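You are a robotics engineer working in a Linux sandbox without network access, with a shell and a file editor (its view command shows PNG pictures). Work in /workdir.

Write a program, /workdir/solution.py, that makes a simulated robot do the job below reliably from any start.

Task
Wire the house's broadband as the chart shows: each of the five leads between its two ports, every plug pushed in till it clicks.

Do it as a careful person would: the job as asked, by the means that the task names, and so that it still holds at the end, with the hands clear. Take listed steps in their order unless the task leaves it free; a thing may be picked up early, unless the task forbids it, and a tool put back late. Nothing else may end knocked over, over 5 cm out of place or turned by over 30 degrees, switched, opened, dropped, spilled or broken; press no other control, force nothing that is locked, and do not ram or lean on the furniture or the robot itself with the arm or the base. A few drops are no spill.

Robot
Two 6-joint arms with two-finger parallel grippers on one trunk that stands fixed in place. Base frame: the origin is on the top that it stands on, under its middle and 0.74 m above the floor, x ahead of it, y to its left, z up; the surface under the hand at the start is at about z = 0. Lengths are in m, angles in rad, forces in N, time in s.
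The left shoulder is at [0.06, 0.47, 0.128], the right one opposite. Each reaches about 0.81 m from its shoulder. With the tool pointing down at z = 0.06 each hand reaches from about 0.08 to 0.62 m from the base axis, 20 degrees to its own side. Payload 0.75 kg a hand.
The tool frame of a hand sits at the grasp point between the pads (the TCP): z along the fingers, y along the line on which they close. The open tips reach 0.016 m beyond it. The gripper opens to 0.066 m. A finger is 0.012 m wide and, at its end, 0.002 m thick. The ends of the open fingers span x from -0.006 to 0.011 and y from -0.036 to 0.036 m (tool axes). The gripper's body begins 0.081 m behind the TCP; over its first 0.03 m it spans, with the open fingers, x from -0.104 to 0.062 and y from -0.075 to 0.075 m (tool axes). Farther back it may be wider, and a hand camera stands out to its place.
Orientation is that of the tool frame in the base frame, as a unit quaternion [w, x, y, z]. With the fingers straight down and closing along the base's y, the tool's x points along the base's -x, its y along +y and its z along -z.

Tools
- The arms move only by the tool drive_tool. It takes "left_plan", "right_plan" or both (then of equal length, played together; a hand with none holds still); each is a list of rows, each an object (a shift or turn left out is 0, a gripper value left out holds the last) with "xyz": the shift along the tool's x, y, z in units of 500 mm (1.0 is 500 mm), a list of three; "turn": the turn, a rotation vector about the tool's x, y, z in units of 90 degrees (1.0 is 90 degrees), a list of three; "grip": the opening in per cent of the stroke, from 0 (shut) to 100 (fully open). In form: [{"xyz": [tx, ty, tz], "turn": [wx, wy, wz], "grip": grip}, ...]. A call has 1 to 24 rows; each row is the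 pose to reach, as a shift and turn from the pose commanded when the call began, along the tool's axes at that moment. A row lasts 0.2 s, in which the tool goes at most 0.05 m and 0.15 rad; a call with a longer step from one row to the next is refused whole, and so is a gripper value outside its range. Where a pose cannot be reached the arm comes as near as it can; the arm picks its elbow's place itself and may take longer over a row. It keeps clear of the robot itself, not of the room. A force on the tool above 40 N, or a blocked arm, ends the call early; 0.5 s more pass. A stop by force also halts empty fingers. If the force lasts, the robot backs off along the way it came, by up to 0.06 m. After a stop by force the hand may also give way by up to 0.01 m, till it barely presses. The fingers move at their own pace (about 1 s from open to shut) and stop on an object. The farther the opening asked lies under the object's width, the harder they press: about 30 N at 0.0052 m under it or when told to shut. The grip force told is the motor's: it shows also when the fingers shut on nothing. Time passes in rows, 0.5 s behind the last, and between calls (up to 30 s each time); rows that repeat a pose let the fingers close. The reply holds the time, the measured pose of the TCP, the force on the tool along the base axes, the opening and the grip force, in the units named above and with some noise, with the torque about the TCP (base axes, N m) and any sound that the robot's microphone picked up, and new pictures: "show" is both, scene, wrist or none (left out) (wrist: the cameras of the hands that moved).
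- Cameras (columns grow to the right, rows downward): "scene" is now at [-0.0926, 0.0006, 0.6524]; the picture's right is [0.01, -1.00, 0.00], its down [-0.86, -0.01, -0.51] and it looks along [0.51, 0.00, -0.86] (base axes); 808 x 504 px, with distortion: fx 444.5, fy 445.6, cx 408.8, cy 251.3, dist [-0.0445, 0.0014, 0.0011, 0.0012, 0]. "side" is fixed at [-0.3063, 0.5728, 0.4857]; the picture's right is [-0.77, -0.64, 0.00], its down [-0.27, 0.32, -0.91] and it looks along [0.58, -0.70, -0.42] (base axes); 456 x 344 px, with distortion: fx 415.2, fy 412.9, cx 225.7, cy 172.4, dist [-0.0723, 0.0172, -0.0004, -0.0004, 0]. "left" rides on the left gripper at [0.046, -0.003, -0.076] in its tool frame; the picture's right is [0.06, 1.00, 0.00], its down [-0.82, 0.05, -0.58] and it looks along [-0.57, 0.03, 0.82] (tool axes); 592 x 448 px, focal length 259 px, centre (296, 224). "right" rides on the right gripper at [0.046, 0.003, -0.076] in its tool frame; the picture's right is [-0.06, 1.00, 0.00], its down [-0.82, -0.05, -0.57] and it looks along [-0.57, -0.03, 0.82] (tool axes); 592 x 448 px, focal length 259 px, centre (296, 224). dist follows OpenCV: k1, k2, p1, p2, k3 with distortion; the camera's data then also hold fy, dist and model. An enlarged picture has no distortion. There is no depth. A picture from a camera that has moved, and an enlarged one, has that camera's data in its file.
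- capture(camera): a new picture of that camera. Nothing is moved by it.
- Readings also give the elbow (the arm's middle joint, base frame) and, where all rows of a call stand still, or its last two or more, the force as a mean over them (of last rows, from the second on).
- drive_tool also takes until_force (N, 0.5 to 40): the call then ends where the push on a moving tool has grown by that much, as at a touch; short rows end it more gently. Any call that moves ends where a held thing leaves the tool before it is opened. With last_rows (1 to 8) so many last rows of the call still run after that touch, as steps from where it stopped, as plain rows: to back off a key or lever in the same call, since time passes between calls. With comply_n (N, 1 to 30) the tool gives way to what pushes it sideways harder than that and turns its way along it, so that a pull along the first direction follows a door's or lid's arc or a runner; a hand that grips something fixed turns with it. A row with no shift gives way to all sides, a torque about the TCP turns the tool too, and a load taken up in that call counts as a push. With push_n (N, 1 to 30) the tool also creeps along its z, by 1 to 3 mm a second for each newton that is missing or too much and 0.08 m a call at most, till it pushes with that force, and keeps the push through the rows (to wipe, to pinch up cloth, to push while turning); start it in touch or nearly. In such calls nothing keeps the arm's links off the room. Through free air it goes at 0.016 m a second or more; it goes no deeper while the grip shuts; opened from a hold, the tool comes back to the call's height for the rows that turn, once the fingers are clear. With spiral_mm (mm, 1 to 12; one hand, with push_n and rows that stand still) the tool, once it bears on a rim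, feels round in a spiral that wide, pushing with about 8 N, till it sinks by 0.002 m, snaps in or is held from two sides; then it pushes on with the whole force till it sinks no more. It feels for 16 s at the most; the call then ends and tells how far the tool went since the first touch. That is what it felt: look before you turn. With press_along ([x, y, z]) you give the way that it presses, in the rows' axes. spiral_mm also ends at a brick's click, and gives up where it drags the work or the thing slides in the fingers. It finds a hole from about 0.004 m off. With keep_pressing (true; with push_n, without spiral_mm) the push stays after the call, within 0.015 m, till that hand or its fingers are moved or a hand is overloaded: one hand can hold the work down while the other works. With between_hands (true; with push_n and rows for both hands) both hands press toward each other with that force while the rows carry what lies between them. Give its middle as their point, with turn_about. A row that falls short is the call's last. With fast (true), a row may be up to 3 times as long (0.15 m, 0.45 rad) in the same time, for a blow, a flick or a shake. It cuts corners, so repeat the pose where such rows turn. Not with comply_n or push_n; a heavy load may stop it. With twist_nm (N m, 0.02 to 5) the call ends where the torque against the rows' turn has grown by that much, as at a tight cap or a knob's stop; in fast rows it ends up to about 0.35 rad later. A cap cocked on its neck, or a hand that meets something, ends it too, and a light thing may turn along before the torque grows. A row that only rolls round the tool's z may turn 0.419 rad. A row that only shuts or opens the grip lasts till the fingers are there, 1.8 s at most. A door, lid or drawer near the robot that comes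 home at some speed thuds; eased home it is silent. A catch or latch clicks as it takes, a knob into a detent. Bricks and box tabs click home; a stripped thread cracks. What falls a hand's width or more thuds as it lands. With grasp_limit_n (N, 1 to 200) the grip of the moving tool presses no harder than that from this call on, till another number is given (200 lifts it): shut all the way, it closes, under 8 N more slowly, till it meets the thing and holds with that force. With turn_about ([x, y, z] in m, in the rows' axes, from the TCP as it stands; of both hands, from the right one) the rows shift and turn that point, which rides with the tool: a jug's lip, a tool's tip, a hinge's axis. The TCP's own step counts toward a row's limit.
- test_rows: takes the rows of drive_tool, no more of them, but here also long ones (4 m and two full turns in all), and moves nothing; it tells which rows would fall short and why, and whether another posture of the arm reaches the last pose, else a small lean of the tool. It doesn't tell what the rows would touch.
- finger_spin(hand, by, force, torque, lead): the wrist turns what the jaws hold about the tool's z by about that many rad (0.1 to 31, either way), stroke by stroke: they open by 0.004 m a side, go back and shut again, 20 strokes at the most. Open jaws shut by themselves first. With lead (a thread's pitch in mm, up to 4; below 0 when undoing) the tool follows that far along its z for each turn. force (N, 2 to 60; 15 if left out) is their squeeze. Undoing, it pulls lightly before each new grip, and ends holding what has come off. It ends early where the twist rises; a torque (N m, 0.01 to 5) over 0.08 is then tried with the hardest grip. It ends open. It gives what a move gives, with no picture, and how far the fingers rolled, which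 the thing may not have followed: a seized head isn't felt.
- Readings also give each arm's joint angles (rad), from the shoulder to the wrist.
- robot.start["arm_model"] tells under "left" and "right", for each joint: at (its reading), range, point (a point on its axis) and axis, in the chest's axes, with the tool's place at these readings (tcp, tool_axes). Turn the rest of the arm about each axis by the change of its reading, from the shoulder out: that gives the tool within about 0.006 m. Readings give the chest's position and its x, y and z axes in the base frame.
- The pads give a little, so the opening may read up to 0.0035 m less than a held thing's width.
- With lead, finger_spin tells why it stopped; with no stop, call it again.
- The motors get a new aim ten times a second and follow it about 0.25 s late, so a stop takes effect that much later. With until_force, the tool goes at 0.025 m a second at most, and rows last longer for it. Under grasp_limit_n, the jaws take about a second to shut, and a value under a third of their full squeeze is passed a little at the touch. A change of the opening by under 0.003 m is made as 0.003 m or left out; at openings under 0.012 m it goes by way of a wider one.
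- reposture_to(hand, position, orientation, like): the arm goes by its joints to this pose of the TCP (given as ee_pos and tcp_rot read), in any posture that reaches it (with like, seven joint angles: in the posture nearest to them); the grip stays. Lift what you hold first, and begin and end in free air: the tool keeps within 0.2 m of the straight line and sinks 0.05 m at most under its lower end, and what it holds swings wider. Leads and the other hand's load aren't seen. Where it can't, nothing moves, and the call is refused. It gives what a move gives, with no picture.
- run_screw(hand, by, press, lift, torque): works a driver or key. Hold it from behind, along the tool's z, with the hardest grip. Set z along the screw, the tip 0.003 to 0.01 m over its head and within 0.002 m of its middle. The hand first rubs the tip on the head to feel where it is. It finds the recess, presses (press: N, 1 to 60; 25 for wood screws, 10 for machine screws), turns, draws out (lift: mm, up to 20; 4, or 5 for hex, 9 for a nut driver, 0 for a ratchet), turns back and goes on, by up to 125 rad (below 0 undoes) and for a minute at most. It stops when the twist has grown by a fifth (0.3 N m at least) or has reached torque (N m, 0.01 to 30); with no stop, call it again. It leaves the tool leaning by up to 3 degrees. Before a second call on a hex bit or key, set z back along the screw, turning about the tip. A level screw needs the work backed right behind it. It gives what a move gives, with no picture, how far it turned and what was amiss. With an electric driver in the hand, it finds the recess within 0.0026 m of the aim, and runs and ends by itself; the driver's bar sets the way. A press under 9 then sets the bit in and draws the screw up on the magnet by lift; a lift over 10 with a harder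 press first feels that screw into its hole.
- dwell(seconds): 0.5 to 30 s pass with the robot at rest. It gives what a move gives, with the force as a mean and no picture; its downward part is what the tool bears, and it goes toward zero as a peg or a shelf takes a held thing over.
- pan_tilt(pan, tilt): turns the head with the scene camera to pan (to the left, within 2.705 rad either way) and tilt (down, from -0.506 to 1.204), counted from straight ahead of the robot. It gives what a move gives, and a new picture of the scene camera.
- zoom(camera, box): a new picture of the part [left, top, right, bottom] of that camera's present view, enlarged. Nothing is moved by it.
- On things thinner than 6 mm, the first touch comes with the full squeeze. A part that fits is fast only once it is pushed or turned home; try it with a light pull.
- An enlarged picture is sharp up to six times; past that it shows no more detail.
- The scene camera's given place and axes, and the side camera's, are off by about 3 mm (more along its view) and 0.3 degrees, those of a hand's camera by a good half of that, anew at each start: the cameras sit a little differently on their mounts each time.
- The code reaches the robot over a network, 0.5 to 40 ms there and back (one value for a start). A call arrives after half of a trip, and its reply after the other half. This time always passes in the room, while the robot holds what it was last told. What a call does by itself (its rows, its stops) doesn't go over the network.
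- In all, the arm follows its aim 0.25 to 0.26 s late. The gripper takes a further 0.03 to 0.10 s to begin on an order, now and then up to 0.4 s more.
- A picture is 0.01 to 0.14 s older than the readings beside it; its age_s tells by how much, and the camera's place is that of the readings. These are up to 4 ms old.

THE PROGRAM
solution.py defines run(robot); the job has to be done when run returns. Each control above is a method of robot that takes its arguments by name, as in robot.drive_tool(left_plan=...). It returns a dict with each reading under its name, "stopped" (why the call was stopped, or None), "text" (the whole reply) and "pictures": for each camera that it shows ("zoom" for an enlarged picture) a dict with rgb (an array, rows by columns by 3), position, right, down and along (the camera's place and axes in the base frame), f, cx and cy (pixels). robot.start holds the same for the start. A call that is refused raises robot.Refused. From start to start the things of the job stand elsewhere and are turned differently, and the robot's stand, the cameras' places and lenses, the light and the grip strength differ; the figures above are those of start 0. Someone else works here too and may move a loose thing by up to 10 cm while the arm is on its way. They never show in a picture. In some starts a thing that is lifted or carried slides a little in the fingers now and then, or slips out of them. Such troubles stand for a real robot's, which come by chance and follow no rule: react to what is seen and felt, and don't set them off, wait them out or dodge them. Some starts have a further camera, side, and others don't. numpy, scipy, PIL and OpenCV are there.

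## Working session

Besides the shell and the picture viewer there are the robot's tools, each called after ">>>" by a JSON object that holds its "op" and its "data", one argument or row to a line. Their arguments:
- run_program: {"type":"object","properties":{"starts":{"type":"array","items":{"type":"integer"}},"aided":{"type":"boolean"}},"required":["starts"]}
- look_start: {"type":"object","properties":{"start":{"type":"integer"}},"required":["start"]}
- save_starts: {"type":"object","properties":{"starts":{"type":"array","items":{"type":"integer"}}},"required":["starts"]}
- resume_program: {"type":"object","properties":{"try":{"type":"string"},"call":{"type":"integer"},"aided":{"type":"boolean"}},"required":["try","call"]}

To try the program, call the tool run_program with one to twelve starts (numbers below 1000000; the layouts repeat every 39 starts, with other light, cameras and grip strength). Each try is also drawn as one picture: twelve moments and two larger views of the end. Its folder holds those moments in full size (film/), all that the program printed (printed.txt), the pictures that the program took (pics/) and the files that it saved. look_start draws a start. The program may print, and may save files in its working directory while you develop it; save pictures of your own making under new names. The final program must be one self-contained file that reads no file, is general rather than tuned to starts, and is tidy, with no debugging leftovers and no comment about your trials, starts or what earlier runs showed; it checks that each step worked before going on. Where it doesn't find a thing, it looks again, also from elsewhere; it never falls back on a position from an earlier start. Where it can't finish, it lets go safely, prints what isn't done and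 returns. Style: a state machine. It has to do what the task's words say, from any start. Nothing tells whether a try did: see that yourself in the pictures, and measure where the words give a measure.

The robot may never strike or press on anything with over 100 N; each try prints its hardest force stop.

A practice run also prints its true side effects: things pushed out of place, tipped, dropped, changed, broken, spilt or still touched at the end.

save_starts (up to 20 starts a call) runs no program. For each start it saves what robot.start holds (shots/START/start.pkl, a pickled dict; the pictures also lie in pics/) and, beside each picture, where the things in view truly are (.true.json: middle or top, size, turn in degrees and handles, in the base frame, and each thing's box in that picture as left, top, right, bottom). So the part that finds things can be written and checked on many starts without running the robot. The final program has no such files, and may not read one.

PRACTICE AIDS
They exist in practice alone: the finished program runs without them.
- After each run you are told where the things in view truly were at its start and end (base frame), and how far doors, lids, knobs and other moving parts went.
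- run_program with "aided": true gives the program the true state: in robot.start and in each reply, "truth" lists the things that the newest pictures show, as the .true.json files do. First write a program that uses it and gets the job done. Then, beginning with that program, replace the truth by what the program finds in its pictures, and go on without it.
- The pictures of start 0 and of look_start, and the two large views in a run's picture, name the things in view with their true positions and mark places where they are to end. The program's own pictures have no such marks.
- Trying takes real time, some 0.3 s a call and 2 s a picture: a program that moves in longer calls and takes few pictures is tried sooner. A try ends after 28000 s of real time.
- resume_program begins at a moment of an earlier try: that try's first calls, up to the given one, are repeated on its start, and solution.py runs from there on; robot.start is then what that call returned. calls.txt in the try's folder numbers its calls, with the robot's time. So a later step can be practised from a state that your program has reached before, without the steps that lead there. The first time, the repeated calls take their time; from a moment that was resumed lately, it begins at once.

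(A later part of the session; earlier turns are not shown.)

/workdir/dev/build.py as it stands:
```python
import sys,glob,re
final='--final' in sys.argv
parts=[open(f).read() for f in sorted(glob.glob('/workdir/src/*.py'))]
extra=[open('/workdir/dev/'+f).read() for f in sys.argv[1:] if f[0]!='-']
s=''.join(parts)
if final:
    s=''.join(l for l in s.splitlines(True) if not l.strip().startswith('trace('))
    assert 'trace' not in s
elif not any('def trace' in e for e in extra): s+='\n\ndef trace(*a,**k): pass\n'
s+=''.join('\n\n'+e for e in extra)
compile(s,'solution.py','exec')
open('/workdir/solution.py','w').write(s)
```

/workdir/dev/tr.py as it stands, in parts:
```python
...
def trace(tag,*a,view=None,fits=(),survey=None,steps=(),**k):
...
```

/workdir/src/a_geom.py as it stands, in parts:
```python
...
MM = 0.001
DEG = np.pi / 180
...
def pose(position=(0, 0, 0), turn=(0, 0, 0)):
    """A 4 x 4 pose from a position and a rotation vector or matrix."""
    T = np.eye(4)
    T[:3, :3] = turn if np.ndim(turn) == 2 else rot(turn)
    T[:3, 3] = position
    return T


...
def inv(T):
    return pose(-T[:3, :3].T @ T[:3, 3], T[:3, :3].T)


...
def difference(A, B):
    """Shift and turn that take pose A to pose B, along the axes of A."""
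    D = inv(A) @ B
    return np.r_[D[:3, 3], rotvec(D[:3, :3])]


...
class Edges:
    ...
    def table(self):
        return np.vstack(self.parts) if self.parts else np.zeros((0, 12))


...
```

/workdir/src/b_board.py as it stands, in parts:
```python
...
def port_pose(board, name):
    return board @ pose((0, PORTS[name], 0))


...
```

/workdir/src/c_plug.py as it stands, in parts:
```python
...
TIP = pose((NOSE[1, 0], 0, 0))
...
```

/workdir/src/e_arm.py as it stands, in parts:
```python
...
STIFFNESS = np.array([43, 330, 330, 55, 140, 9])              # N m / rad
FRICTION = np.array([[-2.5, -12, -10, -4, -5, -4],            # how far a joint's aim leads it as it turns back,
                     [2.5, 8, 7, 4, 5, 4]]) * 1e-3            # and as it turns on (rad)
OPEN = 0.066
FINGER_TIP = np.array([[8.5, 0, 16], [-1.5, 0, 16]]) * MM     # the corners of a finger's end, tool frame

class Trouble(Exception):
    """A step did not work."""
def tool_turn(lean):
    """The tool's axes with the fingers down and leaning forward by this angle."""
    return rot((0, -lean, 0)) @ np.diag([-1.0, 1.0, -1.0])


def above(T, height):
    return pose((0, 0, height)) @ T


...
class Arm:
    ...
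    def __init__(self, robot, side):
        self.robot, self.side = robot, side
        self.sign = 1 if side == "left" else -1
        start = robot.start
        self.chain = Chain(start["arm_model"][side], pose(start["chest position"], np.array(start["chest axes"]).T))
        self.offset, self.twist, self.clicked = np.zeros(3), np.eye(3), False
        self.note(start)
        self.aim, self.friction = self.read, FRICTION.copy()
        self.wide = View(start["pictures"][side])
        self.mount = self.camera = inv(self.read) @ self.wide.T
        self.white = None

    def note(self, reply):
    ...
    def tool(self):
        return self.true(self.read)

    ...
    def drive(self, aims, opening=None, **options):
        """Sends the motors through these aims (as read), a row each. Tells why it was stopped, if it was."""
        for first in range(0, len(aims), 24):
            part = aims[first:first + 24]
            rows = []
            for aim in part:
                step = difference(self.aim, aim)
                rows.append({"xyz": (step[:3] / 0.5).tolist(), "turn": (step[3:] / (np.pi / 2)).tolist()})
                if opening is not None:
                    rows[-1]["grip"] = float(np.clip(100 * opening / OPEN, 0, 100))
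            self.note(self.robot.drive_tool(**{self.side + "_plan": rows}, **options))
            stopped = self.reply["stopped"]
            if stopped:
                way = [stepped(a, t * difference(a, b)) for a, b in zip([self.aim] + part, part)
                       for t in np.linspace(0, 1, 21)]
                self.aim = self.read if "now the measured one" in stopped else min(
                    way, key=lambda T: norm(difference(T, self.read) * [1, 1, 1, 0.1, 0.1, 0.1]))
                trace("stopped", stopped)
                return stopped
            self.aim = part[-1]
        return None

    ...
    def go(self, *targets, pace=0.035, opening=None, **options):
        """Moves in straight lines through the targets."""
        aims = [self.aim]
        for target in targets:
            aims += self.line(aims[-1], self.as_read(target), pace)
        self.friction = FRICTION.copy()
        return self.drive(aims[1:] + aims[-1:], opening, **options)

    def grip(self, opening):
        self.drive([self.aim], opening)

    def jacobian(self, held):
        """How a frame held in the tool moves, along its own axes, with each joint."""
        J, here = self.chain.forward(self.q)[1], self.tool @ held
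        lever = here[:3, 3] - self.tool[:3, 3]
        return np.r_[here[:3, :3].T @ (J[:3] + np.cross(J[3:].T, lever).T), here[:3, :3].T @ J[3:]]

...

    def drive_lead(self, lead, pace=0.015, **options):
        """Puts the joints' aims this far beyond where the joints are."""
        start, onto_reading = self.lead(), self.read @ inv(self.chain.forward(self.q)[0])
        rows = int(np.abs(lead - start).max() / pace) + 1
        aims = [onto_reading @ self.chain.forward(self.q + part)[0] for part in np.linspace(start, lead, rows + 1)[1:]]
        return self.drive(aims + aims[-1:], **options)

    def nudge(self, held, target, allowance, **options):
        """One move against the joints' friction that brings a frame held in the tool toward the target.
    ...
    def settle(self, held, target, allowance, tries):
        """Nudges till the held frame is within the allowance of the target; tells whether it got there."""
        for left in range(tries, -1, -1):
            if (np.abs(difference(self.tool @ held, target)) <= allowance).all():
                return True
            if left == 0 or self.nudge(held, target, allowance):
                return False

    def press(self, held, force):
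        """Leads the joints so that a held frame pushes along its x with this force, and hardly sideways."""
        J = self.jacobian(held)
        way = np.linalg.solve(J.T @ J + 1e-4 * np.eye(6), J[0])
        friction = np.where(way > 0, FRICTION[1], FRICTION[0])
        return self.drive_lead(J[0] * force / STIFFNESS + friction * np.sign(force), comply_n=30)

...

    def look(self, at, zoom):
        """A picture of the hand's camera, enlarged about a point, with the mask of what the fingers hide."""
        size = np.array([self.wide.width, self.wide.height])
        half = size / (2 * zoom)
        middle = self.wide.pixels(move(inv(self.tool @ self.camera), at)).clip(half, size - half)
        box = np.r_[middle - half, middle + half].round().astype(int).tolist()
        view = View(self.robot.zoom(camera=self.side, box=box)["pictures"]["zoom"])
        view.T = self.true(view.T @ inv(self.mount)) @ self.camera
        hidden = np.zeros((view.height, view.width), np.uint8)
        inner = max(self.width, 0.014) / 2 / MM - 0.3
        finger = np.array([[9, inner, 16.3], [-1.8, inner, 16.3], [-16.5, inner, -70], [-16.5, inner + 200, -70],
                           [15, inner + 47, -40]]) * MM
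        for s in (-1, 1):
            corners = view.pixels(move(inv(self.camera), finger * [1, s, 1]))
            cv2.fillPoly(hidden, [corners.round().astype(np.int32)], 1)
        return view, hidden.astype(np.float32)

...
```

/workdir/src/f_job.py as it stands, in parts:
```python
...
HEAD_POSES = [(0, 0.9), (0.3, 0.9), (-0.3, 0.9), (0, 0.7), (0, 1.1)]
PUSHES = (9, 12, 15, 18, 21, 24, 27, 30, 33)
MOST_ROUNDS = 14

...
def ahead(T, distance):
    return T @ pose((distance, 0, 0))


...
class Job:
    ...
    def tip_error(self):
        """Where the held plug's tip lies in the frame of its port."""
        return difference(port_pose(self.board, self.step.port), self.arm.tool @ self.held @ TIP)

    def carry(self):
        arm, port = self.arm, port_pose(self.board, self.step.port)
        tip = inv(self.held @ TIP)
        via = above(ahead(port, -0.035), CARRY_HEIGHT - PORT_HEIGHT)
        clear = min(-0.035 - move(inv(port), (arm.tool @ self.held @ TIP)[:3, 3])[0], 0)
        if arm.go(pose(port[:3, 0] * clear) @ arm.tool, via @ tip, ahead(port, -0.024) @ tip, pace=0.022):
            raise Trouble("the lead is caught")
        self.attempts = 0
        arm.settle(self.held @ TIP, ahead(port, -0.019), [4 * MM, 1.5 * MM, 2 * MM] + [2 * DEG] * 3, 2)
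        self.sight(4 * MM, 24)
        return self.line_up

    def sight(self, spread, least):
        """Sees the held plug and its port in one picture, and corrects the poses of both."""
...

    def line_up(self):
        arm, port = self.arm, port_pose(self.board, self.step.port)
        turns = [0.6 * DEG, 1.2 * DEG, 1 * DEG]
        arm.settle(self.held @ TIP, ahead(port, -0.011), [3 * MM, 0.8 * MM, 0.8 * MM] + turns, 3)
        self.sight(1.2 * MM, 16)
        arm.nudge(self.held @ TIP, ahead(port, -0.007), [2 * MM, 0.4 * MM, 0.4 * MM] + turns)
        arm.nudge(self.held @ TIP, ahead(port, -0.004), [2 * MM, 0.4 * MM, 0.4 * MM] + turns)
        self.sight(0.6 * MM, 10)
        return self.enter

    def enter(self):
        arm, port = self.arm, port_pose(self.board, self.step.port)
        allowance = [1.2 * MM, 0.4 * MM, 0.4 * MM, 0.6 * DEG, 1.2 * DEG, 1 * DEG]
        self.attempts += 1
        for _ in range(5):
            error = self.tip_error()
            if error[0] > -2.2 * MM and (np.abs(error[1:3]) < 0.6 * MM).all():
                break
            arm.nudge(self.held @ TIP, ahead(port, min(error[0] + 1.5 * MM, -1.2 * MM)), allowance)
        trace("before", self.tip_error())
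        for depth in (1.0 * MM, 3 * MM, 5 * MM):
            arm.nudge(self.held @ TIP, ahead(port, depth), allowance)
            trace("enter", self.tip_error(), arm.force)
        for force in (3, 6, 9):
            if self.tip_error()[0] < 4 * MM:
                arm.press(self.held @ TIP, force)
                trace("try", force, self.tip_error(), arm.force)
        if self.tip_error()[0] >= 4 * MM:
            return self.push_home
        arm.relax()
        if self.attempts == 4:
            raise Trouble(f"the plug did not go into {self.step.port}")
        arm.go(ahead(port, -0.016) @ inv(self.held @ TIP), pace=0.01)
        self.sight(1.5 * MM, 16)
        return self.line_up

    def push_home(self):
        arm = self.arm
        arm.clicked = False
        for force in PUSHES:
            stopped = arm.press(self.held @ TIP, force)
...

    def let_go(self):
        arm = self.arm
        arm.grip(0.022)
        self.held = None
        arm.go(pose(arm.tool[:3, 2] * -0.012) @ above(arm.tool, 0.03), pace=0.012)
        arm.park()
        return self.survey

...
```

```bash
cd /workdir; grep -E "^[0-9.]+ (step|trouble)|before|enter \[|try |push |stopped|text|down " runs/015_start0/log.txt | cut -c1-170 | sed 's/  */ /g' | head -190
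```

```text
23.9 step grey LINE left False 
 34.8 down [0.3 0.4 0.2 0.5 0.8 0.5] [-0.1 0.8 1.4] 
 49.4 before [-1.9 0.5 -0.1 -0.2 -1.3 -0.4] 
 50.6 enter [-0.2 0.3 -1.5 0.7 -0.8 0.1] [-3.7 3.6 -0.2] 
 51.7 enter [1.4 1.2 -1.3 0.3 -0.2 -0.0] [-2.7 3.3 -0.2] 
 52.9 enter [4.0 -0.1 -0.5 -0.4 -0.6 0.5] [-4.1 2.6 -1.6] 
 54.0 try 3 [4.3 0.1 -0.5 -0.5 -0.5 0.3] [-5.5 1.2 0.5] 
 55.4 push 9 [7.4 -0.1 -0.4 -1.2 -0.5 -0.0] [-8.1 -3.6 -2.7] False 
 56.5 push 12 [8.6 0.1 -0.3 -1.4 -0.3 -0.1] [-13.7 -2.6 -1.1] False 
 57.6 push 15 [10.9 -0.1 -0.5 -1.9 -0.2 -0.3] [-16.1 -4.8 -2.8] False 
 58.8 text heard: snap 
 58.8 push 18 [13.3 -0.1 -0.2 -2.3 -0.2 -0.3] [-19.6 -5.9 -2.4] True 
67.3 step grey WAN left False 
 81.2 down [-0.6 0.2 -1.0 0.9 -0.8 -0.5] [-1.1 0.2 2.4] 
 96.5 before [-3.0 0.2 0.8 -1.0 -1.8 -1.5] 
 97.7 enter [-1.1 1.0 -2.1 -0.8 -2.1 -1.2] [-1.3 2.4 1.5] 
 98.8 enter [1.0 -0.6 -1.5 -0.8 -3.0 -1.7] [-3.8 4.4 2.3] 
 99.8 enter [1.3 -0.8 -1.3 -1.0 -3.3 -1.5] [-6.2 2.5 3.8] 
 100.9 try 3 [1.3 -0.9 -1.7 -1.3 -3.1 -1.2] [-9.7 5.3 4.4] 
 102.1 try 6 [1.2 -1.0 -1.4 -1.6 -2.7 -0.8] [-14.7 5.7 4.9] 
 103.2 try 9 [1.3 -1.1 -1.6 -1.8 -2.3 -0.8] [-17.6 4. 2.9] 
 125.2 before [-4.9 0.2 -1.5 -0.6 5.2 -4.1] 
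 126.3 enter [-0.2 1.7 1.1 -0.7 4.4 -4.0] [ 0.2 -3.3 -2.2] 
 127.5 enter [1.4 -0.4 0.9 -0.9 4.5 -4.7] [ 0.5 -2.6 -2. ] 
 128.4 enter [1.7 -0.4 -1.0 -1.2 4.9 -5.0] [ 0.2 -3.2 -0.7] 
 129.6 try 3 [2.6 -0.1 -1.4 -1.2 5.2 -4.9] [-9.1 5.5 3.7] 
 130.7 try 6 [2.8 -0.3 -1.8 -1.1 5.8 -5.0] [-13.6 6.5 3.5] 
 131.8 try 9 [3.0 -0.5 -2.1 -1.3 6.0 -4.9] [-16.6 4.8 3.1] 
138.3 trouble line_up the plug does not sit in the fingers as it should 
149.8 step red LAN 2 left False 
 163.3 down [-0.4 -0.2 0.3 -0.4 -0.3 -0.8] [ 1.1 -3.7 1.8] 
 180.1 before [-2.5 1.3 -1.6 -1.5 -0.9 -2.1] 
 181.0 enter [-0.8 0.9 -0.4 -1.1 -1.5 -2.8] [-1.1 2.7 0.8] 
 181.9 enter [0.8 -0.7 0.3 -1.6 -1.8 -2.9] [-1.6 2.6 -0.1] 
 182.9 enter [1.5 -0.9 0.4 -1.6 -1.7 -3.2] [-2.2 1.6 0.9] 
 184.1 try 3 [3.4 -0.2 -0.6 -1.8 -1.4 -3.0] [-6.3 5.3 0.4] 
 185.4 try 6 [4.6 -0.1 -0.4 -1.9 -1.1 -3.1] [-8.6 1.4 0. ] 
 186.7 push 9 [6.4 -0.3 -0.2 -1.7 -0.9 -3.3] [-15.7 5. -0.3] False 
 188.1 push 12 [6.8 -0.4 -0.1 -1.5 -0.5 -3.3] [-20.5 6.1 0.1] False 
 189.2 stopped stopped in row 3 (left hand): the arm was blocked; the commanded pose is now the measured one 
 189.2 push 15 [6.9 -0.3 -0.8 -1.5 -0.4 -3.5] [-0.4 1.5 -2.9] False 
190.1 trouble push_home the plug did not click into LAN 2 
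 192.2 stopped stopped in row 4 (left hand): the force on the tool passed its limit at 41 N (the readings are from after the stop); the commanded pose is now the measur
202.5 step green LAN 1 left False 
 220.6 down [0.2 0.4 2.6 -5.1 -2.8 -2.7] [ 1.9 -1.7 4.9] 
 238.1 before [-8.3 0.2 -0.2 -0.6 -4.4 -1.2] 
 239.4 enter [1.8 0.7 0.1 -1.3 -4.4 -2.0] [-1.8 -0.1 1. ] 
 240.4 enter [2.0 0.6 0.1 -1.1 -4.4 -2.2] [ 0. -1.1 1.2] 
 241.3 enter [2.1 0.4 -0.0 -0.7 -4.4 -2.8] [-2.4 1.6 0.9] 
 242.7 try 3 [6.2 -0.4 -0.4 -1.2 -4.4 -2.8] [-14.6 12.1 4.2] 
 244.4 push 9 [7.9 -1.0 -0.1 -1.4 -4.4 -2.8] [-25.9 13.2 7.2] False 
 245.9 stopped stopped in row 4 (left hand): the arm was blocked; the commanded pose is now the measured one 
 245.9 push 12 [8.0 -1.0 -0.3 -1.5 -4.2 -2.4] [ 1.1 -0.8 -1.3] False 
246.8 trouble push_home the plug did not click into LAN 1 
258.6 step blue ROOM 1 right False 
 271.1 down [-0.1 0.3 0.5 2.1 0.5 2.0] [0.6 1.8 2. ] 
 286.6 before [-0.3 0.1 0.1 0.9 0.0 1.4] 
 287.6 enter [0.8 0.6 0.9 1.2 -0.2 1.1] [0.1 0. 0.9] 
 288.7 enter [-0.6 0.8 -0.4 1.0 0.3 1.7] [-2.6 -2.3 0.5] 
 289.9 enter [2.3 -0.4 -0.4 1.0 0.2 2.1] [-2.9 -1.5 -0.3] 
 291.0 try 3 [4.0 -0.1 -0.7 1.5 0.3 2.0] [-8.4 -4. 5.7] 
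 292.6 push 9 [6.6 -0.3 -0.6 1.8 0.3 2.0] [-16.5 -0.8 5.7] False 
 293.7 push 12 [7.6 -0.0 -1.0 2.1 0.6 2.2] [-21.1 -2.3 8.7] False 
 294.9 push 15 [8.1 -0.1 -1.2 2.3 0.7 2.1] [-27.1 -3. 9.4] False 
 296.0 push 18 [9.9 0.1 -1.4 2.8 0.7 2.2] [-28.8 -0.6 6.7] False 
 297.1 stopped stopped in row 3 (right hand): the arm was blocked; the commanded pose is now the measured one 
 297.1 push 21 [10.2 0.1 -1.6 2.7 0.7 2.2] [1.3 1.5 2.5] False 
298.0 trouble push_home the plug did not click into ROOM 1 
 300.1 stopped stopped in row 4 (right hand): the force on the tool passed its limit at 40 N (the readings are from after the stop); the commanded pose is now the measu
309.0 step blue LAN 3 right False 
 325.5 down [1.3 -6.0 0.3 3.2 -1.3 0.4] [ 3.5 -0.3 6.2] 
325.5 trouble descend the fingers did not get down beside the plug 
334.5 step red ROOM 4 right False 
 347.1 down [0.2 1.0 0.2 0.8 -0.8 2.2] [-0.4 0.3 2.5] 
 366.0 before [-9.8 -1.7 0.5 1.0 -1.2 1.9] 
 367.8 enter [-1.7 0.6 1.7 2.6 -2.3 3.9] [-0.1 0.3 1.4] 
 369.1 enter [-3.0 -0.6 0.2 2.1 -1.9 4.6] [0.9 1.3 0.9] 
 370.3 enter [-1.0 -2.3 -0.5 2.5 -1.6 4.9] [0.7 0.6 0.5] 
 371.6 try 3 [0.3 -3.4 -4.4 3.1 -1.3 3.6] [-20.9 -4.5 5.5] 
 372.9 try 6 [1.2 -1.3 -8.4 4.3 -1.0 2.4] [-23. -3.3 6. ] 
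 374.1 try 9 [1.2 -0.6 -12.4 4.8 -0.7 1.5] [-26.6 -3.3 5.8] 
 388.1 before [-11.8 0.6 0.4 0.2 -4.8 0.6] 
 390.3 enter [-2.0 -5.3 -0.6 2.0 -4.6 1.7] [ 0.4 1.1 -1.1] 
 391.6 enter [-0.7 0.6 1.2 2.5 -5.2 3.6] [ 1.5 1.2 -1. ] 
 392.9 enter [0.5 0.1 1.1 2.4 -5.1 4.3] [1.5 1.6 0. ] 
 394.3 try 3 [4.0 0.4 -1.7 3.1 -5.2 3.5] [-21.4 -5.4 9.1] 
 395.4 try 6 [5.9 0.9 -5.3 3.3 -4.9 3.1] [-26. -6.3 7.9] 
 396.4 push 9 [8.6 0.9 -8.6 3.8 -5.1 2.6] [-26.7 -4.8 8.1] False 
 397.7 push 12 [16.1 0.5 -10.6 4.7 -5.6 1.7] [-26.8 -0.7 4.8] False 
 398.9 stopped stopped in row 4 (right hand): the force on the tool passed its limit at 59 N (the readings are from after the stop); the commanded pose is now the measu
 398.9 push 15 [16.3 0.5 -11.0 5.2 -5.6 0.6] [-3.3 -0.7 2.7] False 
399.9 trouble push_home the plug did not click into ROOM 4 
411.2 step yellow ROOM 3 right False 
 425.1 down [-0.4 -1.1 -0.6 -2.4 -0.5 -0.7] [-0.2 -3.2 0.2] 
 443.1 before [-2.7 0.6 0.1 0.7 -0.1 1.3] 
 444.2 enter [-0.5 0.5 0.3 0.7 -0.1 1.7] [-2.6 -0.9 -0.4] 
 445.2 enter [1.4 0.9 0.1 1.4 -0.2 2.0] [-5.2 -2. 2.3] 
 446.1 enter [1.6 0.8 0.0 1.4 -0.2 2.1] [-5.6 -0.9 1.2] 
 447.1 try 3 [2.9 -0.4 -0.7 1.0 -0.1 2.8] [-5.5 -0.8 0.1] 
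 448.2 try 6 [5.2 -0.1 -0.5 0.7 -0.3 3.9] [-7.5 0.1 0.8] 
 449.4 push 9 [6.7 -0.2 -0.4 0.2 -0.5 4.8] [-14.4 -0.6 3.1] False 
 450.5 push 12 [6.8 0.0 -0.6 0.0 -0.3 5.4] [-21.2 -3.2 7.1] False 
 451.6 push 15 [6.9 0.1 -0.7 -0.0 -0.3 5.5] [-25.2 -3.4 5.4] False 
 452.6 push 18 [6.9 0.2 -0.7 -0.1 -0.2 5.9] [-27.6 -2.5 6.2] False 
 453.5 push 21 [7.0 0.3 -0.9 -0.1 -0.0 6.1] [-31.3 -2.5 5.7] False 
 454.4 push 24 [7.4 0.3 -1.0 0.0 0.1 6.3] [-31.7 -1.2 4.5] False 
 455.6 push 27 [8.7 0.7 -1.0 0.1 0.2 6.4] [-34.8 -0.8 4. ] False 
 456.7 push 30 [11.5 1.3 -0.6 0.3 0.1 6.6] [-36.2 0.7 0.6] False 
 457.9 push 33 [18.7 1.6 1.5 1.4 -0.6 6.4] [-33.5 6.3 -2. ] False 
459.6 trouble push_home the plug did not click into ROOM 3 
470.2 step red LAN 2 right False 
 484.7 down [-0.3 -0.3 -0.2 0.0 1.1 -0.2] [-2.3 -1.8 0.3] 
 503.1 before [-2.5 -0.3 0.2 0.4 -0.4 1.2] 
 504.2 enter [-0.2 -0.7 -0.2 0.7 -0.3 1.3] [-2.4 -2. 0.2] 
 505.6 enter [1.8 -0.2 -0.7 0.3 0.3 0.8] [-4.3 -7.2 -0.4] 
 506.7 enter [3.6 0.0 -0.9 -0.2 -0.2 0.2] [-6.3 -9.9 1.2] 
 507.8 try 3 [5.1 -0.2 -1.0 -0.6 -0.4 0.9] [-3.4 0.5 2.4] 
 509.6 push 9 [7.9 -0.4 -0.9 -1.2 -0.8 1.9] [-11.2 1.2 1.5] False 
 510.9 push 12 [8.8 -0.2 -0.8 -1.2 -0.9 2.2] [-17.7 1.4 3. ] False 
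 512.1 stopped stopped in row 3 (right hand): the arm was blocked; the commanded pose is now the measured one 
 512.1 push 15 [8.9 -0.2 -0.9 -1.2 -0.9 2.2] [-0.6 -2.7 -1.6] False 
513.0 trouble push_home the plug did not click into LAN 2 
525.0 step blue ROOM 1 right False 
 537.8 down [0.0 0.8 0.1 -1.3 -0.6 0.5] [-1.3 -1.9 3.3] 
 554.0 before [-4.7 1.2 1.0 1.2 -3.0 1.9] 
 555.6 enter [0.7 1.0 -0.7 0.1 -2.3 0.4] [-3.4 -3.8 0.5] 
 556.7 enter [2.3 -0.1 -1.0 0.4 -1.5 0.1] [-3.4 -4.2 0.6] 
 557.8 enter [2.8 -0.3 -0.3 0.2 -1.1 0.5] [-2.7 -1.7 2. ] 
 559.0 try 3 [4.0 -0.2 -0.4 0.8 -0.8 0.2] [-5.3 -1.7 0.7] 
 560.5 push 9 [7.3 -0.6 -0.2 1.4 -0.8 0.2] [-8.4 2.5 -4.1] False 
 561.9 push 12 [8.6 -0.4 -0.3 1.7 -0.6 0.4] [-17.2 1.5 0.7] False 
 563.0 push 15 [10.6 -0.4 -0.3 2.2 -0.6 0.4] [-21.5 0.9 0.3] False 
 564.1 text heard: snap 
 564.1 push 18 [13.1 -0.5 -0.1 2.7 -0.6 0.5] [-20.9 4.4 -2.4] True 
573.5 step blue LAN 3 right False 
 585.6 down [-0.9 1.0 -0.5 -0.2 1.1 0.3] [-1.6 -4. 2.1] 
 601.0 before [-1.5 -0.4 0.4 1.1 -1.7 1.8] 
 602.2 enter [-0.3 0.4 0.3 1.2 -1.7 2.3] [0.1 0.7 2.1] 
 603.1 enter [1.7 -1.1 -0.1 0.7 -1.6 2.7] [-2.1 -3.1 0.5] 
 604.1 enter [2.7 -0.6 -0.6 1.3 -1.4 2.8] [-2.6 -2.3 1.4] 
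 605.2 try 3 [2.8 -0.5 -0.5 1.3 -1.2 2.9] [-5. -2.8 -1.6] 
 606.6 try 6 [3.9 -0.0 -0.3 1.2 -1.2 3.2] [-7.6 -1.1 -2.8] 
 607.9 try 9 [5.6 0.2 -0.2 1.2 -1.1 3.6] [-10.7 0.5 -3.9] 
 608.9 push 9 [6.9 -0.1 -0.0 1.1 -1.1 3.9] [-10.9 1.3 -3.5] False 
 610.2 push 12 [7.0 -0.1 -0.2 1.1 -0.8 4.1] [-18.9 -1.2 1.2] False 
 611.5 stopped stopped in row 4 (right hand): the arm was blocked; the commanded pose is now the measured one 
 611.5 push 15 [7.1 0.2 -0.6 0.9 -0.7 4.3] [ 0.1 -0.4 -2.3] False 
612.4 trouble push_home the plug did not click into LAN 3 
 614.6 stopped stopped in row 4 (right hand): the force on the tool passed its limit at 40 N (the readings are from after the stop); the commanded pose is now the measu
625.4 step green ROOM 2 right False 
 638.3 down [-0.3 0.9 -0.3 -0.8 -0.2 -0.5] [-1.7 -7.6 1.5] 
 657.9 before [-10.9 0.6 -0.2 -0.3 -3.7 -0.6] 
 659.7 enter [1.6 -0.3 0.1 1.4 -3.9 1.0] [-0.4 0.5 0.8] 
 660.6 enter [2.1 0.2 0.0 1.2 -3.9 1.8] [-1.1 -0.5 -0.6] 
 661.8 enter [2.3 0.2 -0.4 0.9 -4.0 2.0] [-6.5 -4.2 2.9] 
 663.1 try 3 [2.5 0.1 -2.4 1.1 -3.8 1.7] [-19.3 -9.3 8.9] 
 664.3 try 6 [5.0 0.6 -2.8 1.8 -3.8 1.4] [-20.9 -6.7 7.5] 
 665.4 push 9 [5.7 0.5 -3.8 2.2 -3.7 1.2] [-28.1 -8.5 10.7] False 
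 666.5 push 12 [6.7 0.7 -4.2 2.7 -3.6 0.9] [-31.3 -7.8 11.6] False 
 667.7 push 15 [12.1 0.5 -5.2 3.2 -3.8 1.3] [-24. -0.1 1.8] False 
 669.0 push 18 [17.2 0.3 -5.5 4.3 -3.8 0.6] [-34.5 -0.7 8.8] False 
 670.1 stopped stopped in row 3 (right hand): the force on the tool passed its limit at 40 N (the readings are from after the stop); the commanded pose is now the measu
 670.1 push 21 [17.4 0.2 -5.5 4.3 -3.9 0.5] [ 3. 2.5 -3.9] False 
671.1 trouble push_home the plug did not click into ROOM 2 
682.1 step green LAN 1 left False 
 695.5 down [2.6 -2.1 3.8 -1.2 -0.1 -1.2] [ 5.5 -5.5 11.1] 
 710.1 before [-2.2 -0.5 -0.6 -0.2 -0.3 -0.7] 
 711.1 enter [1.4 0.6 -0.4 -0.5 -0.4 -0.8] [-2. 3.1 -0.3] 
 712.0 enter [1.9 -0.0 -0.2 -0.5 -0.5 -0.9] [-2.8 3.9 -0.2] 
 713.0 enter [2.1 -0.2 -0.1 -0.4 -0.5 -1.2] [-4.9 6.8 0.8] 
 714.1 try 3 [5.7 0.3 -0.3 -0.8 -0.5 -1.0] [-5.9 5.2 2.2] 
 715.9 push 9 [11.0 0.0 -0.2 -1.5 -0.5 -1.1] [-11.8 -0.2 0.6] False 
 717.2 text heard: snap 
 717.2 push 12 [13.4 -0.1 -0.1 -2.0 -0.3 -0.7] [-21.4 4. 8.6] True 
726.1 step green ROOM 2 right False 
 738.0 down [0.4 -0.9 -0.3 0.0 1.2 0.3] [-2.3 -2.3 1.1] 
745.1 trouble carry ROOM 2 is not in sight 
757.8 trouble survey too many tries 
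```

```bash
cd /workdir && python3 - <<'E'
p='/workdir/src/e_arm.py';s=open(p).read()
old=s[s.index("    def press("):s.index("    def look(")]
new='''    def press(self, held, target, force):
        """Leads the joints so that a held frame keeps in line with the target and pushes along its x with this force.
        The waist can keep up only so much, so a harder push is a brief one."""
        J = self.jacobian(held)
        error = difference(self.tool @ held, target)
        damped = np.linalg.solve(J.T @ J + 1e-5 * np.eye(6), J.T)
        lead = self.unloaded + damped @ (error * [0, 1, 1, 1, 1, 1]) + J[0] * force / STIFFNESS
        self.unloaded = self.unloaded + damped @ (error * [0, 0, 0, 0.5, 0.5, 0.5])
        trace("press", force, lead[0])
        if abs(lead[0]) < WAIST_LEAD:
            return self.drive_lead(lead)
        return self.drive_lead(lead, 0.075, hold=3) or self.relax()

    def relax(self):
        """Takes the push off."""
        return self.drive_lead(FRICTION.mean(0), 0.03)

    def park(self):
        """Goes up and aside, out of the head camera's view of the table."""
        place = pose((0.24, self.sign * 0.45, 0.22), tool_turn(0))
        self.go(above(self.tool, max(0.13 - self.tool[2, 3], 0)), place)
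        self.grip(OPEN)
        self.regain_aim()

    def regain_aim(self):
        """After a stop the commanded pose is only roughly known; this commands a known one. For free air only."""
        if self.aim_lost:
            self.aim, self.aim_lost = self.read, False
            self.note(self.robot.reposture_to(
                hand=self.side, position=self.read[:3, 3].tolist(), like=list(self.reply[self.side + "_joint angles"]),
                orientation=np.roll(Rotation.from_matrix(self.read[:3, :3]).as_quat(), 1).tolist()))
            trace("regained", difference(self.aim, self.read))

'''
s=s.replace(old,new)
s=s.replace("def drive_lead(self, lead, pace=0.015, **options):","def drive_lead(self, lead, pace=0.015, hold=1, **options):").replace("return self.drive(aims + aims[-1:], **options)","return self.drive(aims + aims[-1:] * hold, **options)")
s=s.replace("OPEN = 0.066\n","WAIST_LEAD = 0.142                                            # the waist's aim can't stay farther ahead of it (rad)\nOPEN = 0.066\n")
s=s.replace("""                trace("stopped", stopped)
""","""                self.aim_lost = True
                trace("stopped", stopped)
""")
s=s.replace("self.aim, self.friction = self.read, FRICTION.copy()","self.aim, self.aim_lost = self.read, True\n        self.friction, self.unloaded = FRICTION.copy(), np.zeros(6)")
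open(p,'w').write(s)

p='/workdir/src/f_job.py';s=open(p).read()
old=s[s.index("    def line_up("):s.index("    def let_go(")]
new='''    def line_up(self):
        """Brings the tip near the port in short steps, first squaring the plug and then centring it."""
        arm, port, tip = self.arm, port_pose(self.board, self.step.port), self.held @ TIP
        for depth in (-14, -11, -9):
            arm.nudge(tip, ahead(port, depth * MM), SQUARE)
            if depth > -14 and (np.abs(self.tip_error()[3:]) < 0.6 * DEG).all():
                break
        self.sight(1.2 * MM, 16)
        for _ in range(7):
            error = self.tip_error()
            if error[0] > -3 * MM and (np.abs(error[1:]) < 1.7 * CENTRED[1:]).all():
                break
            arm.nudge(self.held @ TIP, ahead(port, min(error[0] + 3.5 * MM, -1.2 * MM)), CENTRED)
        self.sight(0.6 * MM, 10)
        arm.unloaded = arm.lead()
        trace("before", self.tip_error())
        return self.enter

    def enter(self):
        arm, port, tip = self.arm, port_pose(self.board, self.step.port), self.held @ TIP
        self.attempts += 1
        for depth in (1.5 * MM, 3.5 * MM, 4.5 * MM):
            if self.tip_error()[0] < ENTERED:
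                arm.nudge(tip, ahead(port, depth), CENTRED)
                trace("enter", self.tip_error(), arm.force)
        for force in (3, 5, 7):
            if self.tip_error()[0] < ENTERED:
                arm.press(tip, port, force)
                trace("try", force, self.tip_error(), arm.force)
        if self.tip_error()[0] >= ENTERED:
            return self.push_home
        arm.relax()
        if self.attempts == 4:
            raise Trouble(f"the plug did not go into {self.step.port}")
        arm.go(ahead(port, -0.024) @ inv(tip), pace=0.01)
        self.sight(1.5 * MM, 16)
        return self.line_up

    def push_home(self):
        arm, port = self.arm, port_pose(self.board, self.step.port)
        arm.clicked = False
        for force in PUSHES:
            arm.press(self.held @ TIP, port, force)
            trace("push", force, self.tip_error(), arm.force, arm.clicked)
            if arm.clicked:
                break
        arm.relax()
        if not arm.clicked:
            raise Trouble(f"the plug did not click into {self.step.port}")
        self.wired.add(self.step.port)
        return self.let_go

'''
s=s.replace(old,new)
s=s.replace("PUSHES = (9, 12, 15, 18, 21, 24, 27, 30, 33)\n","""PUSHES = (6, 9, 12, 13, 17, 21, 25, 29)
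SQUARE = np.r_[3 * MM, 1.5 * MM, 1.5 * MM, [0.3 * DEG] * 3]
CENTRED = np.r_[1.2 * MM, 0.4 * MM, 0.4 * MM, 0.6 * DEG, 0.7 * DEG, 0.6 * DEG]
ENTERED = 3.6 * MM
""")
s=s.replace("arm.settle(self.held @ TIP, ahead(port, -0.019), [4 * MM, 1.5 * MM, 2 * MM] + [2 * DEG] * 3, 2)","arm.nudge(self.held @ TIP, ahead(port, -0.018), SQUARE)")
open(p,'w').write(s)
E
python3 dev/build.py tr.py
cat > dev/lg.sh <<'E'
#!/bin/bash
grep -E "^[0-9.]+ (step|trouble)|${2:-before|enter \[|try |push |stopped|text|regained}" /workdir/runs/$1/log.txt | sed 's/  */ /g; s/stopped stopped in row/stop/; s/; the commanded.*//' | cut -c1-${3:-150}
E
chmod +x dev/lg.sh
```

```text
(no output)
```

>>> {"op": "run_program", "data": {
  "starts": [0]
}}

```text
start 0: the program ran to its end; ended at 846 s after 736 calls; force stops 7, the hardest at 48 N; side effects: none; picture: runs/016_start0/film.png
truly, at the start (base frame, m): grey lead middle [0.264, 0.288, 0.003]; grey plug middle [0.388, 0.25, 0.006], turned -123.0 degrees; grey plug middle [0.349, 0.19, 0.006], turned -123.0 degrees; blue lead middle [0.191, -0.079, 0.004]; blue plug middle [0.323, -0.053, 0.006], turned -94.0 degrees; blue plug middle [0.306, -0.123, 0.006], turned -90.0 degrees; green lead middle [0.232, 0.116, 0.003]; green plug middle [0.359, 0.091, 0.006], turned -117.0 degrees; green plug middle [0.326, 0.027, 0.006], turned -117.0 degrees; yellow lead middle [0.129, -0.194, 0.003]; yellow plug middle [0.258, -0.195, 0.006], turned -106.0 degrees; yellow plug middle [0.238, -0.264, 0.006], turned -107.0 degrees; red lead middle [0.246, -0.072, 0.003]; red plug middle [0.37, -0.037, 0.006], turned -91.0 degrees; red plug middle [0.37, -0.109, 0.006], turned -91.0 degrees; wiring chart middle [0.642, -0.084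, 0.173], turned -90.0 degrees
truly, at the end (base frame, m): grey lead middle [0.287, 0.175, 0.011]; grey plug middle [0.424, 0.186, 0.054], turned -92.0 degrees; grey plug middle [0.362, 0.061, 0.007], turned -128.0 degrees; blue lead middle [0.217, -0.143, 0.003]; blue plug middle [0.336, -0.068, 0.007], turned -74.0 degrees; blue plug middle [0.34, -0.161, 0.006], turned -77.0 degrees; green lead middle [0.31, -0.022, 0.018]; green plug middle [0.424, 0.037, 0.054], turned -88.0 degrees; green plug middle [0.416, 0.013, 0.006], turned -50.0 degrees; yellow lead middle [0.307, -0.155, 0.03]; yellow plug middle [0.423, -0.064, 0.054], turned -89.0 degrees; yellow plug middle [0.424, -0.246, 0.054], turned -92.0 degrees; red lead middle [0.29, -0.176, 0.017]; red plug middle [0.334, 0.012, 0.006], turned -24.0 degrees; red plug middle [0.424, -0.287, 0.054], turned -92.0 degrees
descend: the fingers did not get down beside the plug
enter: the plug did not go into LAN 2
descend: the fingers did not get down beside the plug
lift: the plug does not sit in the fingers as it should
enter: the plug did not go into ROOM 1
enter: the plug did not go into ROOM 1
carry: WAN is not in sight
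push_home: the plug did not click into WAN
push_home: the plug did not click into ROOM 1
survey: too many tries
Not done: the grey lead is not in WAN.
Not done: the blue lead is not in LAN 3.
Not done: the blue lead is not in ROOM 1.
Not done: the green lead is not in ROOM 2.
Not done: the red lead is not in LAN 2.
```

```bash
cd /workdir && dev/lg.sh 016_start0 'before|enter \[|try |push |stopped|text|regained|down ' | head -150
```

```text
 4.8 regained [-0.0 0.0 0.1 0.0 0.0 0.0] 
 8.7 regained [0.3 -0.0 0.5 -0.0 0.1 -0.1] 
25.0 step grey LINE left False 
 39.1 down [0.6 -0.9 -1.4 0.9 -2.1 -0.7] [-7.8 5.5 15.7] 
 51.2 before [-1.0 0.4 0.3 -0.2 -0.6 -0.2] 
 52.3 enter [1.2 0.5 -0.3 -0.4 -1.0 0.5] [-3.9 3.7 0.1] 
 53.5 enter [3.1 -0.4 -0.3 0.3 -0.9 0.1] [-5.4 5. 0. ] 
 54.4 enter [3.6 -0.4 -0.3 0.4 -0.9 0.2] [-6.5 6.9 0.6] 
 55.5 try 3 [5.1 -0.0 -0.3 -0.0 -0.8 -0.0] [-5.6 1.5 1.7] 
 56.7 push 6 [7.0 -0.0 -0.2 -0.5 -0.0 -0.0] [-8.7 0.7 -0.3] False 
 57.8 push 9 [8.5 -0.1 -0.3 -0.3 0.4 -0.3] [-13.4 0.7 -1.3] False 
 59.0 text heard: snap 
 59.0 push 12 [11.8 -0.1 -0.2 -0.4 0.3 0.1] [-14.7 -1. -1.5] True 
67.3 step grey WAN left False 
 76.8 stop 3 (left hand): the force on the tool passed its limit at 41 N (the readings are from after the stop)
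 78.6 stop 6 (left hand): the force on the tool passed its limit at 40 N (the readings are from after the stop)
 80.4 stop 7 (left hand): the force on the tool passed its limit at 43 N (the readings are from after the stop)
 80.4 down [11.6 3.9 41.9 0.0 -2.6 1.3] [-10.3 7.4 11.9] 
80.4 trouble descend the fingers did not get down beside the plug 
 88.7 regained [0.0 0.0 0.0 0.0 0.0 0.0] 
88.7 step red LAN 2 left False 
 103.8 down [-0.5 0.3 -0.0 -0.6 -0.9 -1.8] [ 3.9 -9. -1.2] 
 118.6 before [-0.8 0.1 -0.4 -1.8 -1.5 -0.3] 
 119.9 enter [0.4 0.3 -1.8 -1.4 -1.5 -1.2] [ 4.2 -7.8 -1. ] 
 121.1 enter [1.8 0.2 0.0 -1.2 -2.1 -1.3] [ 0.7 -3.6 -0.9] 
 122.0 enter [2.0 0.1 0.3 -1.4 -2.2 -1.1] [ 0. -1.9 -1.8] 
 123.8 try 3 [0.5 1.6 6.7 -0.3 -0.2 -0.8] [-7.6 6.4 0. ] 
 125.1 try 5 [0.8 3.2 7.4 0.3 0.9 -0.2] [-11.2 5.9 -0.9] 
 126.3 try 7 [0.8 3.4 7.4 0.6 1.2 0.1] [-13.1 6.4 0.6] 
 138.6 before [-1.2 0.7 -0.1 -1.9 -0.5 -1.6] 
 139.7 enter [-1.2 0.7 -0.1 -1.9 -0.5 -1.6] [ 2.9 -6.2 -2.2] 
 140.7 enter [0.8 -0.2 0.3 -2.3 -0.8 -2.0] [ 3. -5.2 -2.4] 
 141.6 enter [1.8 0.1 0.4 -2.3 -0.8 -2.0] [ 3.3 -6.4 -1.8] 
 143.8 try 3 [0.5 1.9 10.5 -0.9 -0.4 0.0] [-7.3 6.5 -0.7] 
 145.1 try 5 [0.5 2.4 11.4 0.5 0.1 0.6] [-10.6 7. -2. ] 
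 146.3 try 7 [0.5 2.7 11.8 1.0 0.1 0.4] [-14.2 6.6 -0.9] 
 158.6 before [-1.8 -0.1 -0.3 -1.5 1.4 -1.4] 
 159.9 enter [-0.2 1.1 1.5 -1.7 1.3 -1.0] [ 3.2 -6.9 -1.6] 
 161.0 enter [1.3 0.9 -0.7 -1.6 0.2 -1.5] [ 2.9 -7. -0.5] 
 162.0 enter [2.1 0.2 -0.4 -2.1 -0.3 -1.3] [ 2.6 -6.6 -3.9] 
 163.7 try 3 [0.5 1.8 9.0 -0.9 0.2 0.2] [-9.9 7.1 -2.3] 
 165.1 try 5 [0.6 2.2 9.5 0.2 0.4 0.8] [-12.8 8.2 -1.7] 
 166.2 try 7 [0.6 2.4 9.6 0.4 0.4 0.8] [-14.3 3.9 -1. ] 
 178.5 before [-0.0 -0.7 1.4 -1.7 0.4 -0.9] 
 179.8 enter [-1.3 -0.6 -0.4 -1.9 1.3 -0.8] [ 1.1 -2.4 -2.5] 
 180.8 enter [1.7 0.3 0.6 -1.7 0.9 -1.2] [ 0.1 -0.8 -1.3] 
 181.7 enter [1.7 0.3 0.6 -1.7 0.9 -1.2] [ 0.1 -1.3 -1.8] 
 183.2 try 3 [0.4 -0.3 9.1 -1.3 0.2 0.0] [-9.2 7.3 -1.4] 
 184.4 try 5 [0.5 -0.1 9.8 -0.3 -0.1 0.8] [-12.1 7.9 -2.8] 
 185.5 try 7 [0.4 -0.1 9.8 0.1 -0.3 0.8] [-15.1 6.1 -2.3] 
186.9 trouble enter the plug did not go into LAN 2 
198.9 step grey WAN left False 
 207.4 stop 2 (left hand): the force on the tool passed its limit at 48 N (the readings are from after the stop)
 209.1 stop 6 (left hand): the force on the tool passed its limit at 40 N (the readings are from after the stop)
 211.0 stop 7 (left hand): the force on the tool passed its limit at 40 N (the readings are from after the stop)
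 212.7 stop 6 (left hand): the force on the tool passed its limit at 42 N (the readings are from after the stop)
 212.7 down [9.2 2.5 43.0 -0.4 -1.7 0.7] [-9.9 7. 13.4] 
212.7 trouble descend the fingers did not get down beside the plug 
 221.2 regained [0.1 -0.0 0.0 0.0 0.0 0.0] 
221.2 step green LAN 1 left False 
 236.3 down [-0.8 0.0 1.3 -3.4 -1.3 -2.2] [-4. 2.8 10.2] 
 251.8 before [-4.0 -0.6 -0.2 -1.9 0.2 -1.3] 
 252.9 enter [-0.4 0.5 -0.0 -2.0 0.3 -1.4] [-1.1 1.5 0.3] 
 253.9 enter [1.2 1.2 -0.0 -2.2 0.3 -1.3] [-3. 4. 0.] 
 254.8 enter [1.4 -1.0 0.3 -2.5 0.1 -1.9] [-3. 3. -0.8] 
 256.8 try 3 [2.1 0.4 -0.5 -0.3 0.2 -0.3] [-6.2 3.2 -2.1] 
 258.1 try 5 [4.4 0.3 -0.4 0.9 0.2 0.7] [-7.2 2. -2.6] 
 259.0 push 6 [6.7 0.2 -0.3 1.1 -0.2 1.0] [-8.3 2.3 -0.6] False 
 260.4 push 9 [9.8 0.1 -0.3 0.8 -0.2 0.9] [-9.5 -4.6 0. ] False 
 261.7 text heard: snap 
 261.7 push 12 [13.7 0.2 -0.4 0.4 -0.4 0.3] [-14.3 -6.7 2.2] True 
270.6 step green ROOM 2 right False 
 287.3 down [0.1 0.2 0.5 1.3 0.2 1.4] [ 3. 8. -1.2] 
289.8 trouble lift the plug does not sit in the fingers as it should 
302.6 step blue ROOM 1 right False 
 319.2 down [-1.0 -0.3 0.2 2.7 5.0 -0.4] [ 0. 0.5 -0.7] 
 334.9 before [-5.8 -0.1 0.7 2.3 0.7 1.3] 
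 336.2 enter [-0.8 0.0 1.9 2.7 0.4 2.0] [-2. -0.7 0.5] 
 337.3 enter [-1.5 0.0 0.8 3.4 1.1 1.5] [-0.6 0.3 0.3] 
 338.3 enter [0.4 -0.6 0.9 3.4 0.9 1.7] [-1.2 -0.6 1.1] 
 340.4 try 3 [1.1 -2.6 -0.2 0.0 0.2 -0.7] [-9.2 -5.1 1.5] 
 341.8 try 5 [1.2 -2.5 -0.2 -1.5 -0.5 -1.5] [-13.7 -5.9 2.2] 
 342.9 try 7 [1.2 -2.5 -0.1 -1.4 -0.5 -1.7] [-14.3 -0.5 1.4] 
 355.2 before [-3.6 -0.1 0.1 2.4 0.4 1.5] 
 356.4 enter [-1.2 0.0 0.6 2.9 0.3 1.7] [ 2. 3.6 -1.2] 
 357.3 enter [-0.2 -1.1 0.8 3.0 0.2 1.1] [ 1.8 3.1 -0.6] 
 358.2 enter [0.0 -1.2 1.0 2.9 0.1 1.3] [ 1.8 2.3 -2.3] 
 360.0 try 3 [1.2 -4.2 7.0 0.9 -0.4 -0.4] [-7.5 -5.1 0.9] 
 361.3 try 5 [1.1 -4.0 7.2 -0.5 -0.3 -1.2] [-12.5 -5.2 2.9] 
 362.3 try 7 [1.2 -4.0 7.4 -1.0 -0.4 -1.1] [-14.3 -4.4 2.2] 
 374.8 before [-6.3 -0.4 1.0 2.1 1.0 1.3] 
 376.1 enter [-1.5 0.3 2.2 3.3 1.1 1.9] [ 0.7 2. -1.7] 
 377.6 enter [-1.7 -2.9 -2.6 2.7 -0.5 1.7] [ 3.7 4.5 -0.4] 
 379.0 enter [-0.1 -0.2 -0.6 2.6 -1.5 2.0] [ 2.4 2.7 -1.4] 
 381.1 try 3 [1.1 -1.2 8.4 1.4 -0.6 -0.1] [-8.5 -6.4 -1.2] 
 382.6 try 5 [1.1 -1.2 8.2 -0.1 0.2 -1.2] [-11.2 -4.2 0.5] 
 383.8 try 7 [1.1 -1.2 8.3 -0.8 0.7 -1.1] [-14.4 -4.8 -0.3] 
 396.1 before [-3.3 -0.3 0.6 2.0 -0.0 1.2] 
 397.2 enter [-2.2 -1.1 -0.1 2.4 0.3 1.2] [ 0.2 1.1 -0.5] 
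 398.1 enter [0.3 0.4 1.0 3.0 -0.0 1.4] [ 1.7 2.7 -2.6] 
 399.1 enter [1.5 -0.1 0.4 3.0 -0.2 1.8] [ 3.7 3.6 -1.5] 
 400.8 try 3 [1.2 -3.3 6.8 1.0 -0.1 -0.6] [-7.3 -3.8 -1.2] 
 402.2 try 5 [1.3 -3.3 6.9 -0.3 -0.1 -1.7] [-9.3 -1.6 -1.2] 
 403.1 try 7 [1.2 -4.0 7.4 -0.9 -0.3 -1.0] [-11.7 -1.9 -1.1] 
404.3 trouble enter the plug did not go into ROOM 1 
415.5 step yellow ROOM 3 right False 
 426.2 down [1.4 -0.7 0.1 -2.0 0.3 -1.1] [0.5 0.9 3. ] 
 438.4 before [-1.9 -0.6 -0.1 -0.4 -0.1 -0.3] 
 439.5 enter [1.4 -1.1 -0.3 -0.3 0.2 -0.4] [-2.9 -1.5 1.3] 
 440.4 enter [3.7 -0.1 -0.1 -0.4 0.2 -0.4] [-6.8 -4.6 1. ] 
 441.8 push 6 [6.2 -0.6 -0.5 -0.0 0.3 0.0] [-7.3 0.1 -0.3] False 
 442.9 push 9 [8.1 -0.4 -0.3 0.3 0.1 -0.0] [-13.5 0.7 -0.1] False 
 444.1 push 12 [10.6 -0.4 -0.4 0.1 0.1 0.3] [-14.3 0.5 -0.7] False 
 445.0 text heard: snap 
 445.0 push 13 [12.8 -0.6 -0.3 -0.0 -0.2 0.1] [-14.5 1. 0.7] True 
453.6 step red ROOM 4 right False 
 468.8 down [0.9 0.4 -0.0 1.9 4.1 0.0] [ 1.4 1.9 -0.9] 
 485.6 before [-1.0 -0.5 -0.4 -0.3 0.7 -0.3] 
 486.9 enter [1.3 0.8 1.9 -0.1 0.2 -0.2] [-2.4 -0.9 0.5] 
 488.0 enter [2.7 0.1 -0.9 -0.5 0.1 -0.2] [-3.1 -1.7 0.3] 
 489.0 enter [3.6 -0.2 -0.9 -0.5 -0.1 -0.6] [-3.5 -2.4 -0.4] 
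 490.3 try 3 [4.5 -0.4 -1.0 -0.0 0.3 -0.0] [-1.1 1.8 0.6] 
 491.5 push 6 [4.7 -0.5 -0.9 0.0 0.5 0.2] [-6.6 3.2 -1.7] False 
 492.4 push 9 [7.2 -0.6 -0.3 0.6 -0.0 0.3] [-4.3 4.4 -6.2] False 
 493.4 push 12 [8.5 -0.4 -0.3 0.5 -0.1 0.0] [-11.9 2.7 -5.1] False 
 494.3 push 13 [9.0 -0.3 -0.6 0.5 -0.1 0.0] [-13.3 1.9 -5.4] False 
 495.4 push 17 [11.0 -0.5 -0.4 0.5 -0.1 -0.1] [-14.9 4.8 -4.4] False 
 496.6 text heard: snap 
 496.6 push 21 [13.5 -0.6 -0.3 -0.0 -0.4 -0.0] [-15.9 6.1 -7.1] True 
505.1 step yellow LAN 4 right False 
 516.9 down [1.5 0.6 -0.1 0.1 0.1 0.0] [ 0.5 -0.2 2.8] 
 534.5 before [-1.2 -0.8 -1.1 -0.5 1.3 -0.4] 
 535.6 enter [-1.5 -0.7 -1.2 -0.5 1.4 -0.4] [-1.9 -3.3 -1. ] 
 536.7 enter [1.9 1.3 0.1 -0.1 0.7 -0.0] [-6.9 -6.8 0.6] 
 537.6 enter [1.9 1.3 0.1 -0.1 0.7 0.1] [-7.8 -5.5 1.3] 
 538.8 try 3 [5.7 -0.1 -1.2 0.2 -0.0 0.0] [2. 9.9 3. ] 
 540.1 push 6 [6.7 -0.1 -1.1 0.2 -0.2 0.2] [-6.2 3.4 0.2] False 
 541.3 push 9 [8.1 -0.3 -1.0 0.2 -0.3 0.3] [-12.2 -0.9 -3.1] False 
 542.6 push 12 [9.7 -0.5 -1.1 0.2 -0.2 -0.1] [-16.2 2.5 -2.3] False 
 543.5 push 13 [11.4 -0.3 -0.9 0.1 -0.2 -0.1] [-15.8 2.6 -3.1] False 
 544.6 text heard: snap 
 544.6 stop 3 (right hand): the arm was blocked
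 544.6 push 17 [12.7 -0.4 -1.0 0.2 -0.2 -0.2] [ 1.5 0.8 -4.2] True 
 554.1 regained [0.3 -0.0 0.5 -0.0 0.1 0.0] 
554.1 step blue ROOM 1 right False 
 565.1 down [-1.1 -0.7 -0.6 -0.8 0.9 0.4] [-0.1 -0.2 3.7] 
 578.1 before [0.3 -0.3 0.1 0.8 -0.8 0.2] 
 579.4 enter [0.6 0.5 0.3 0.6 -1.1 0.9] [-1.7 -0.9 1.5] 
 580.8 enter [1.2 0.7 -1.9 -0.4 -0.4 0.1] [-3.8 -3.4 1.4] 
 581.7 enter [2.2 0.6 -1.3 -0.2 0.1 0.0] [-5.9 -6.5 0.5] 
```

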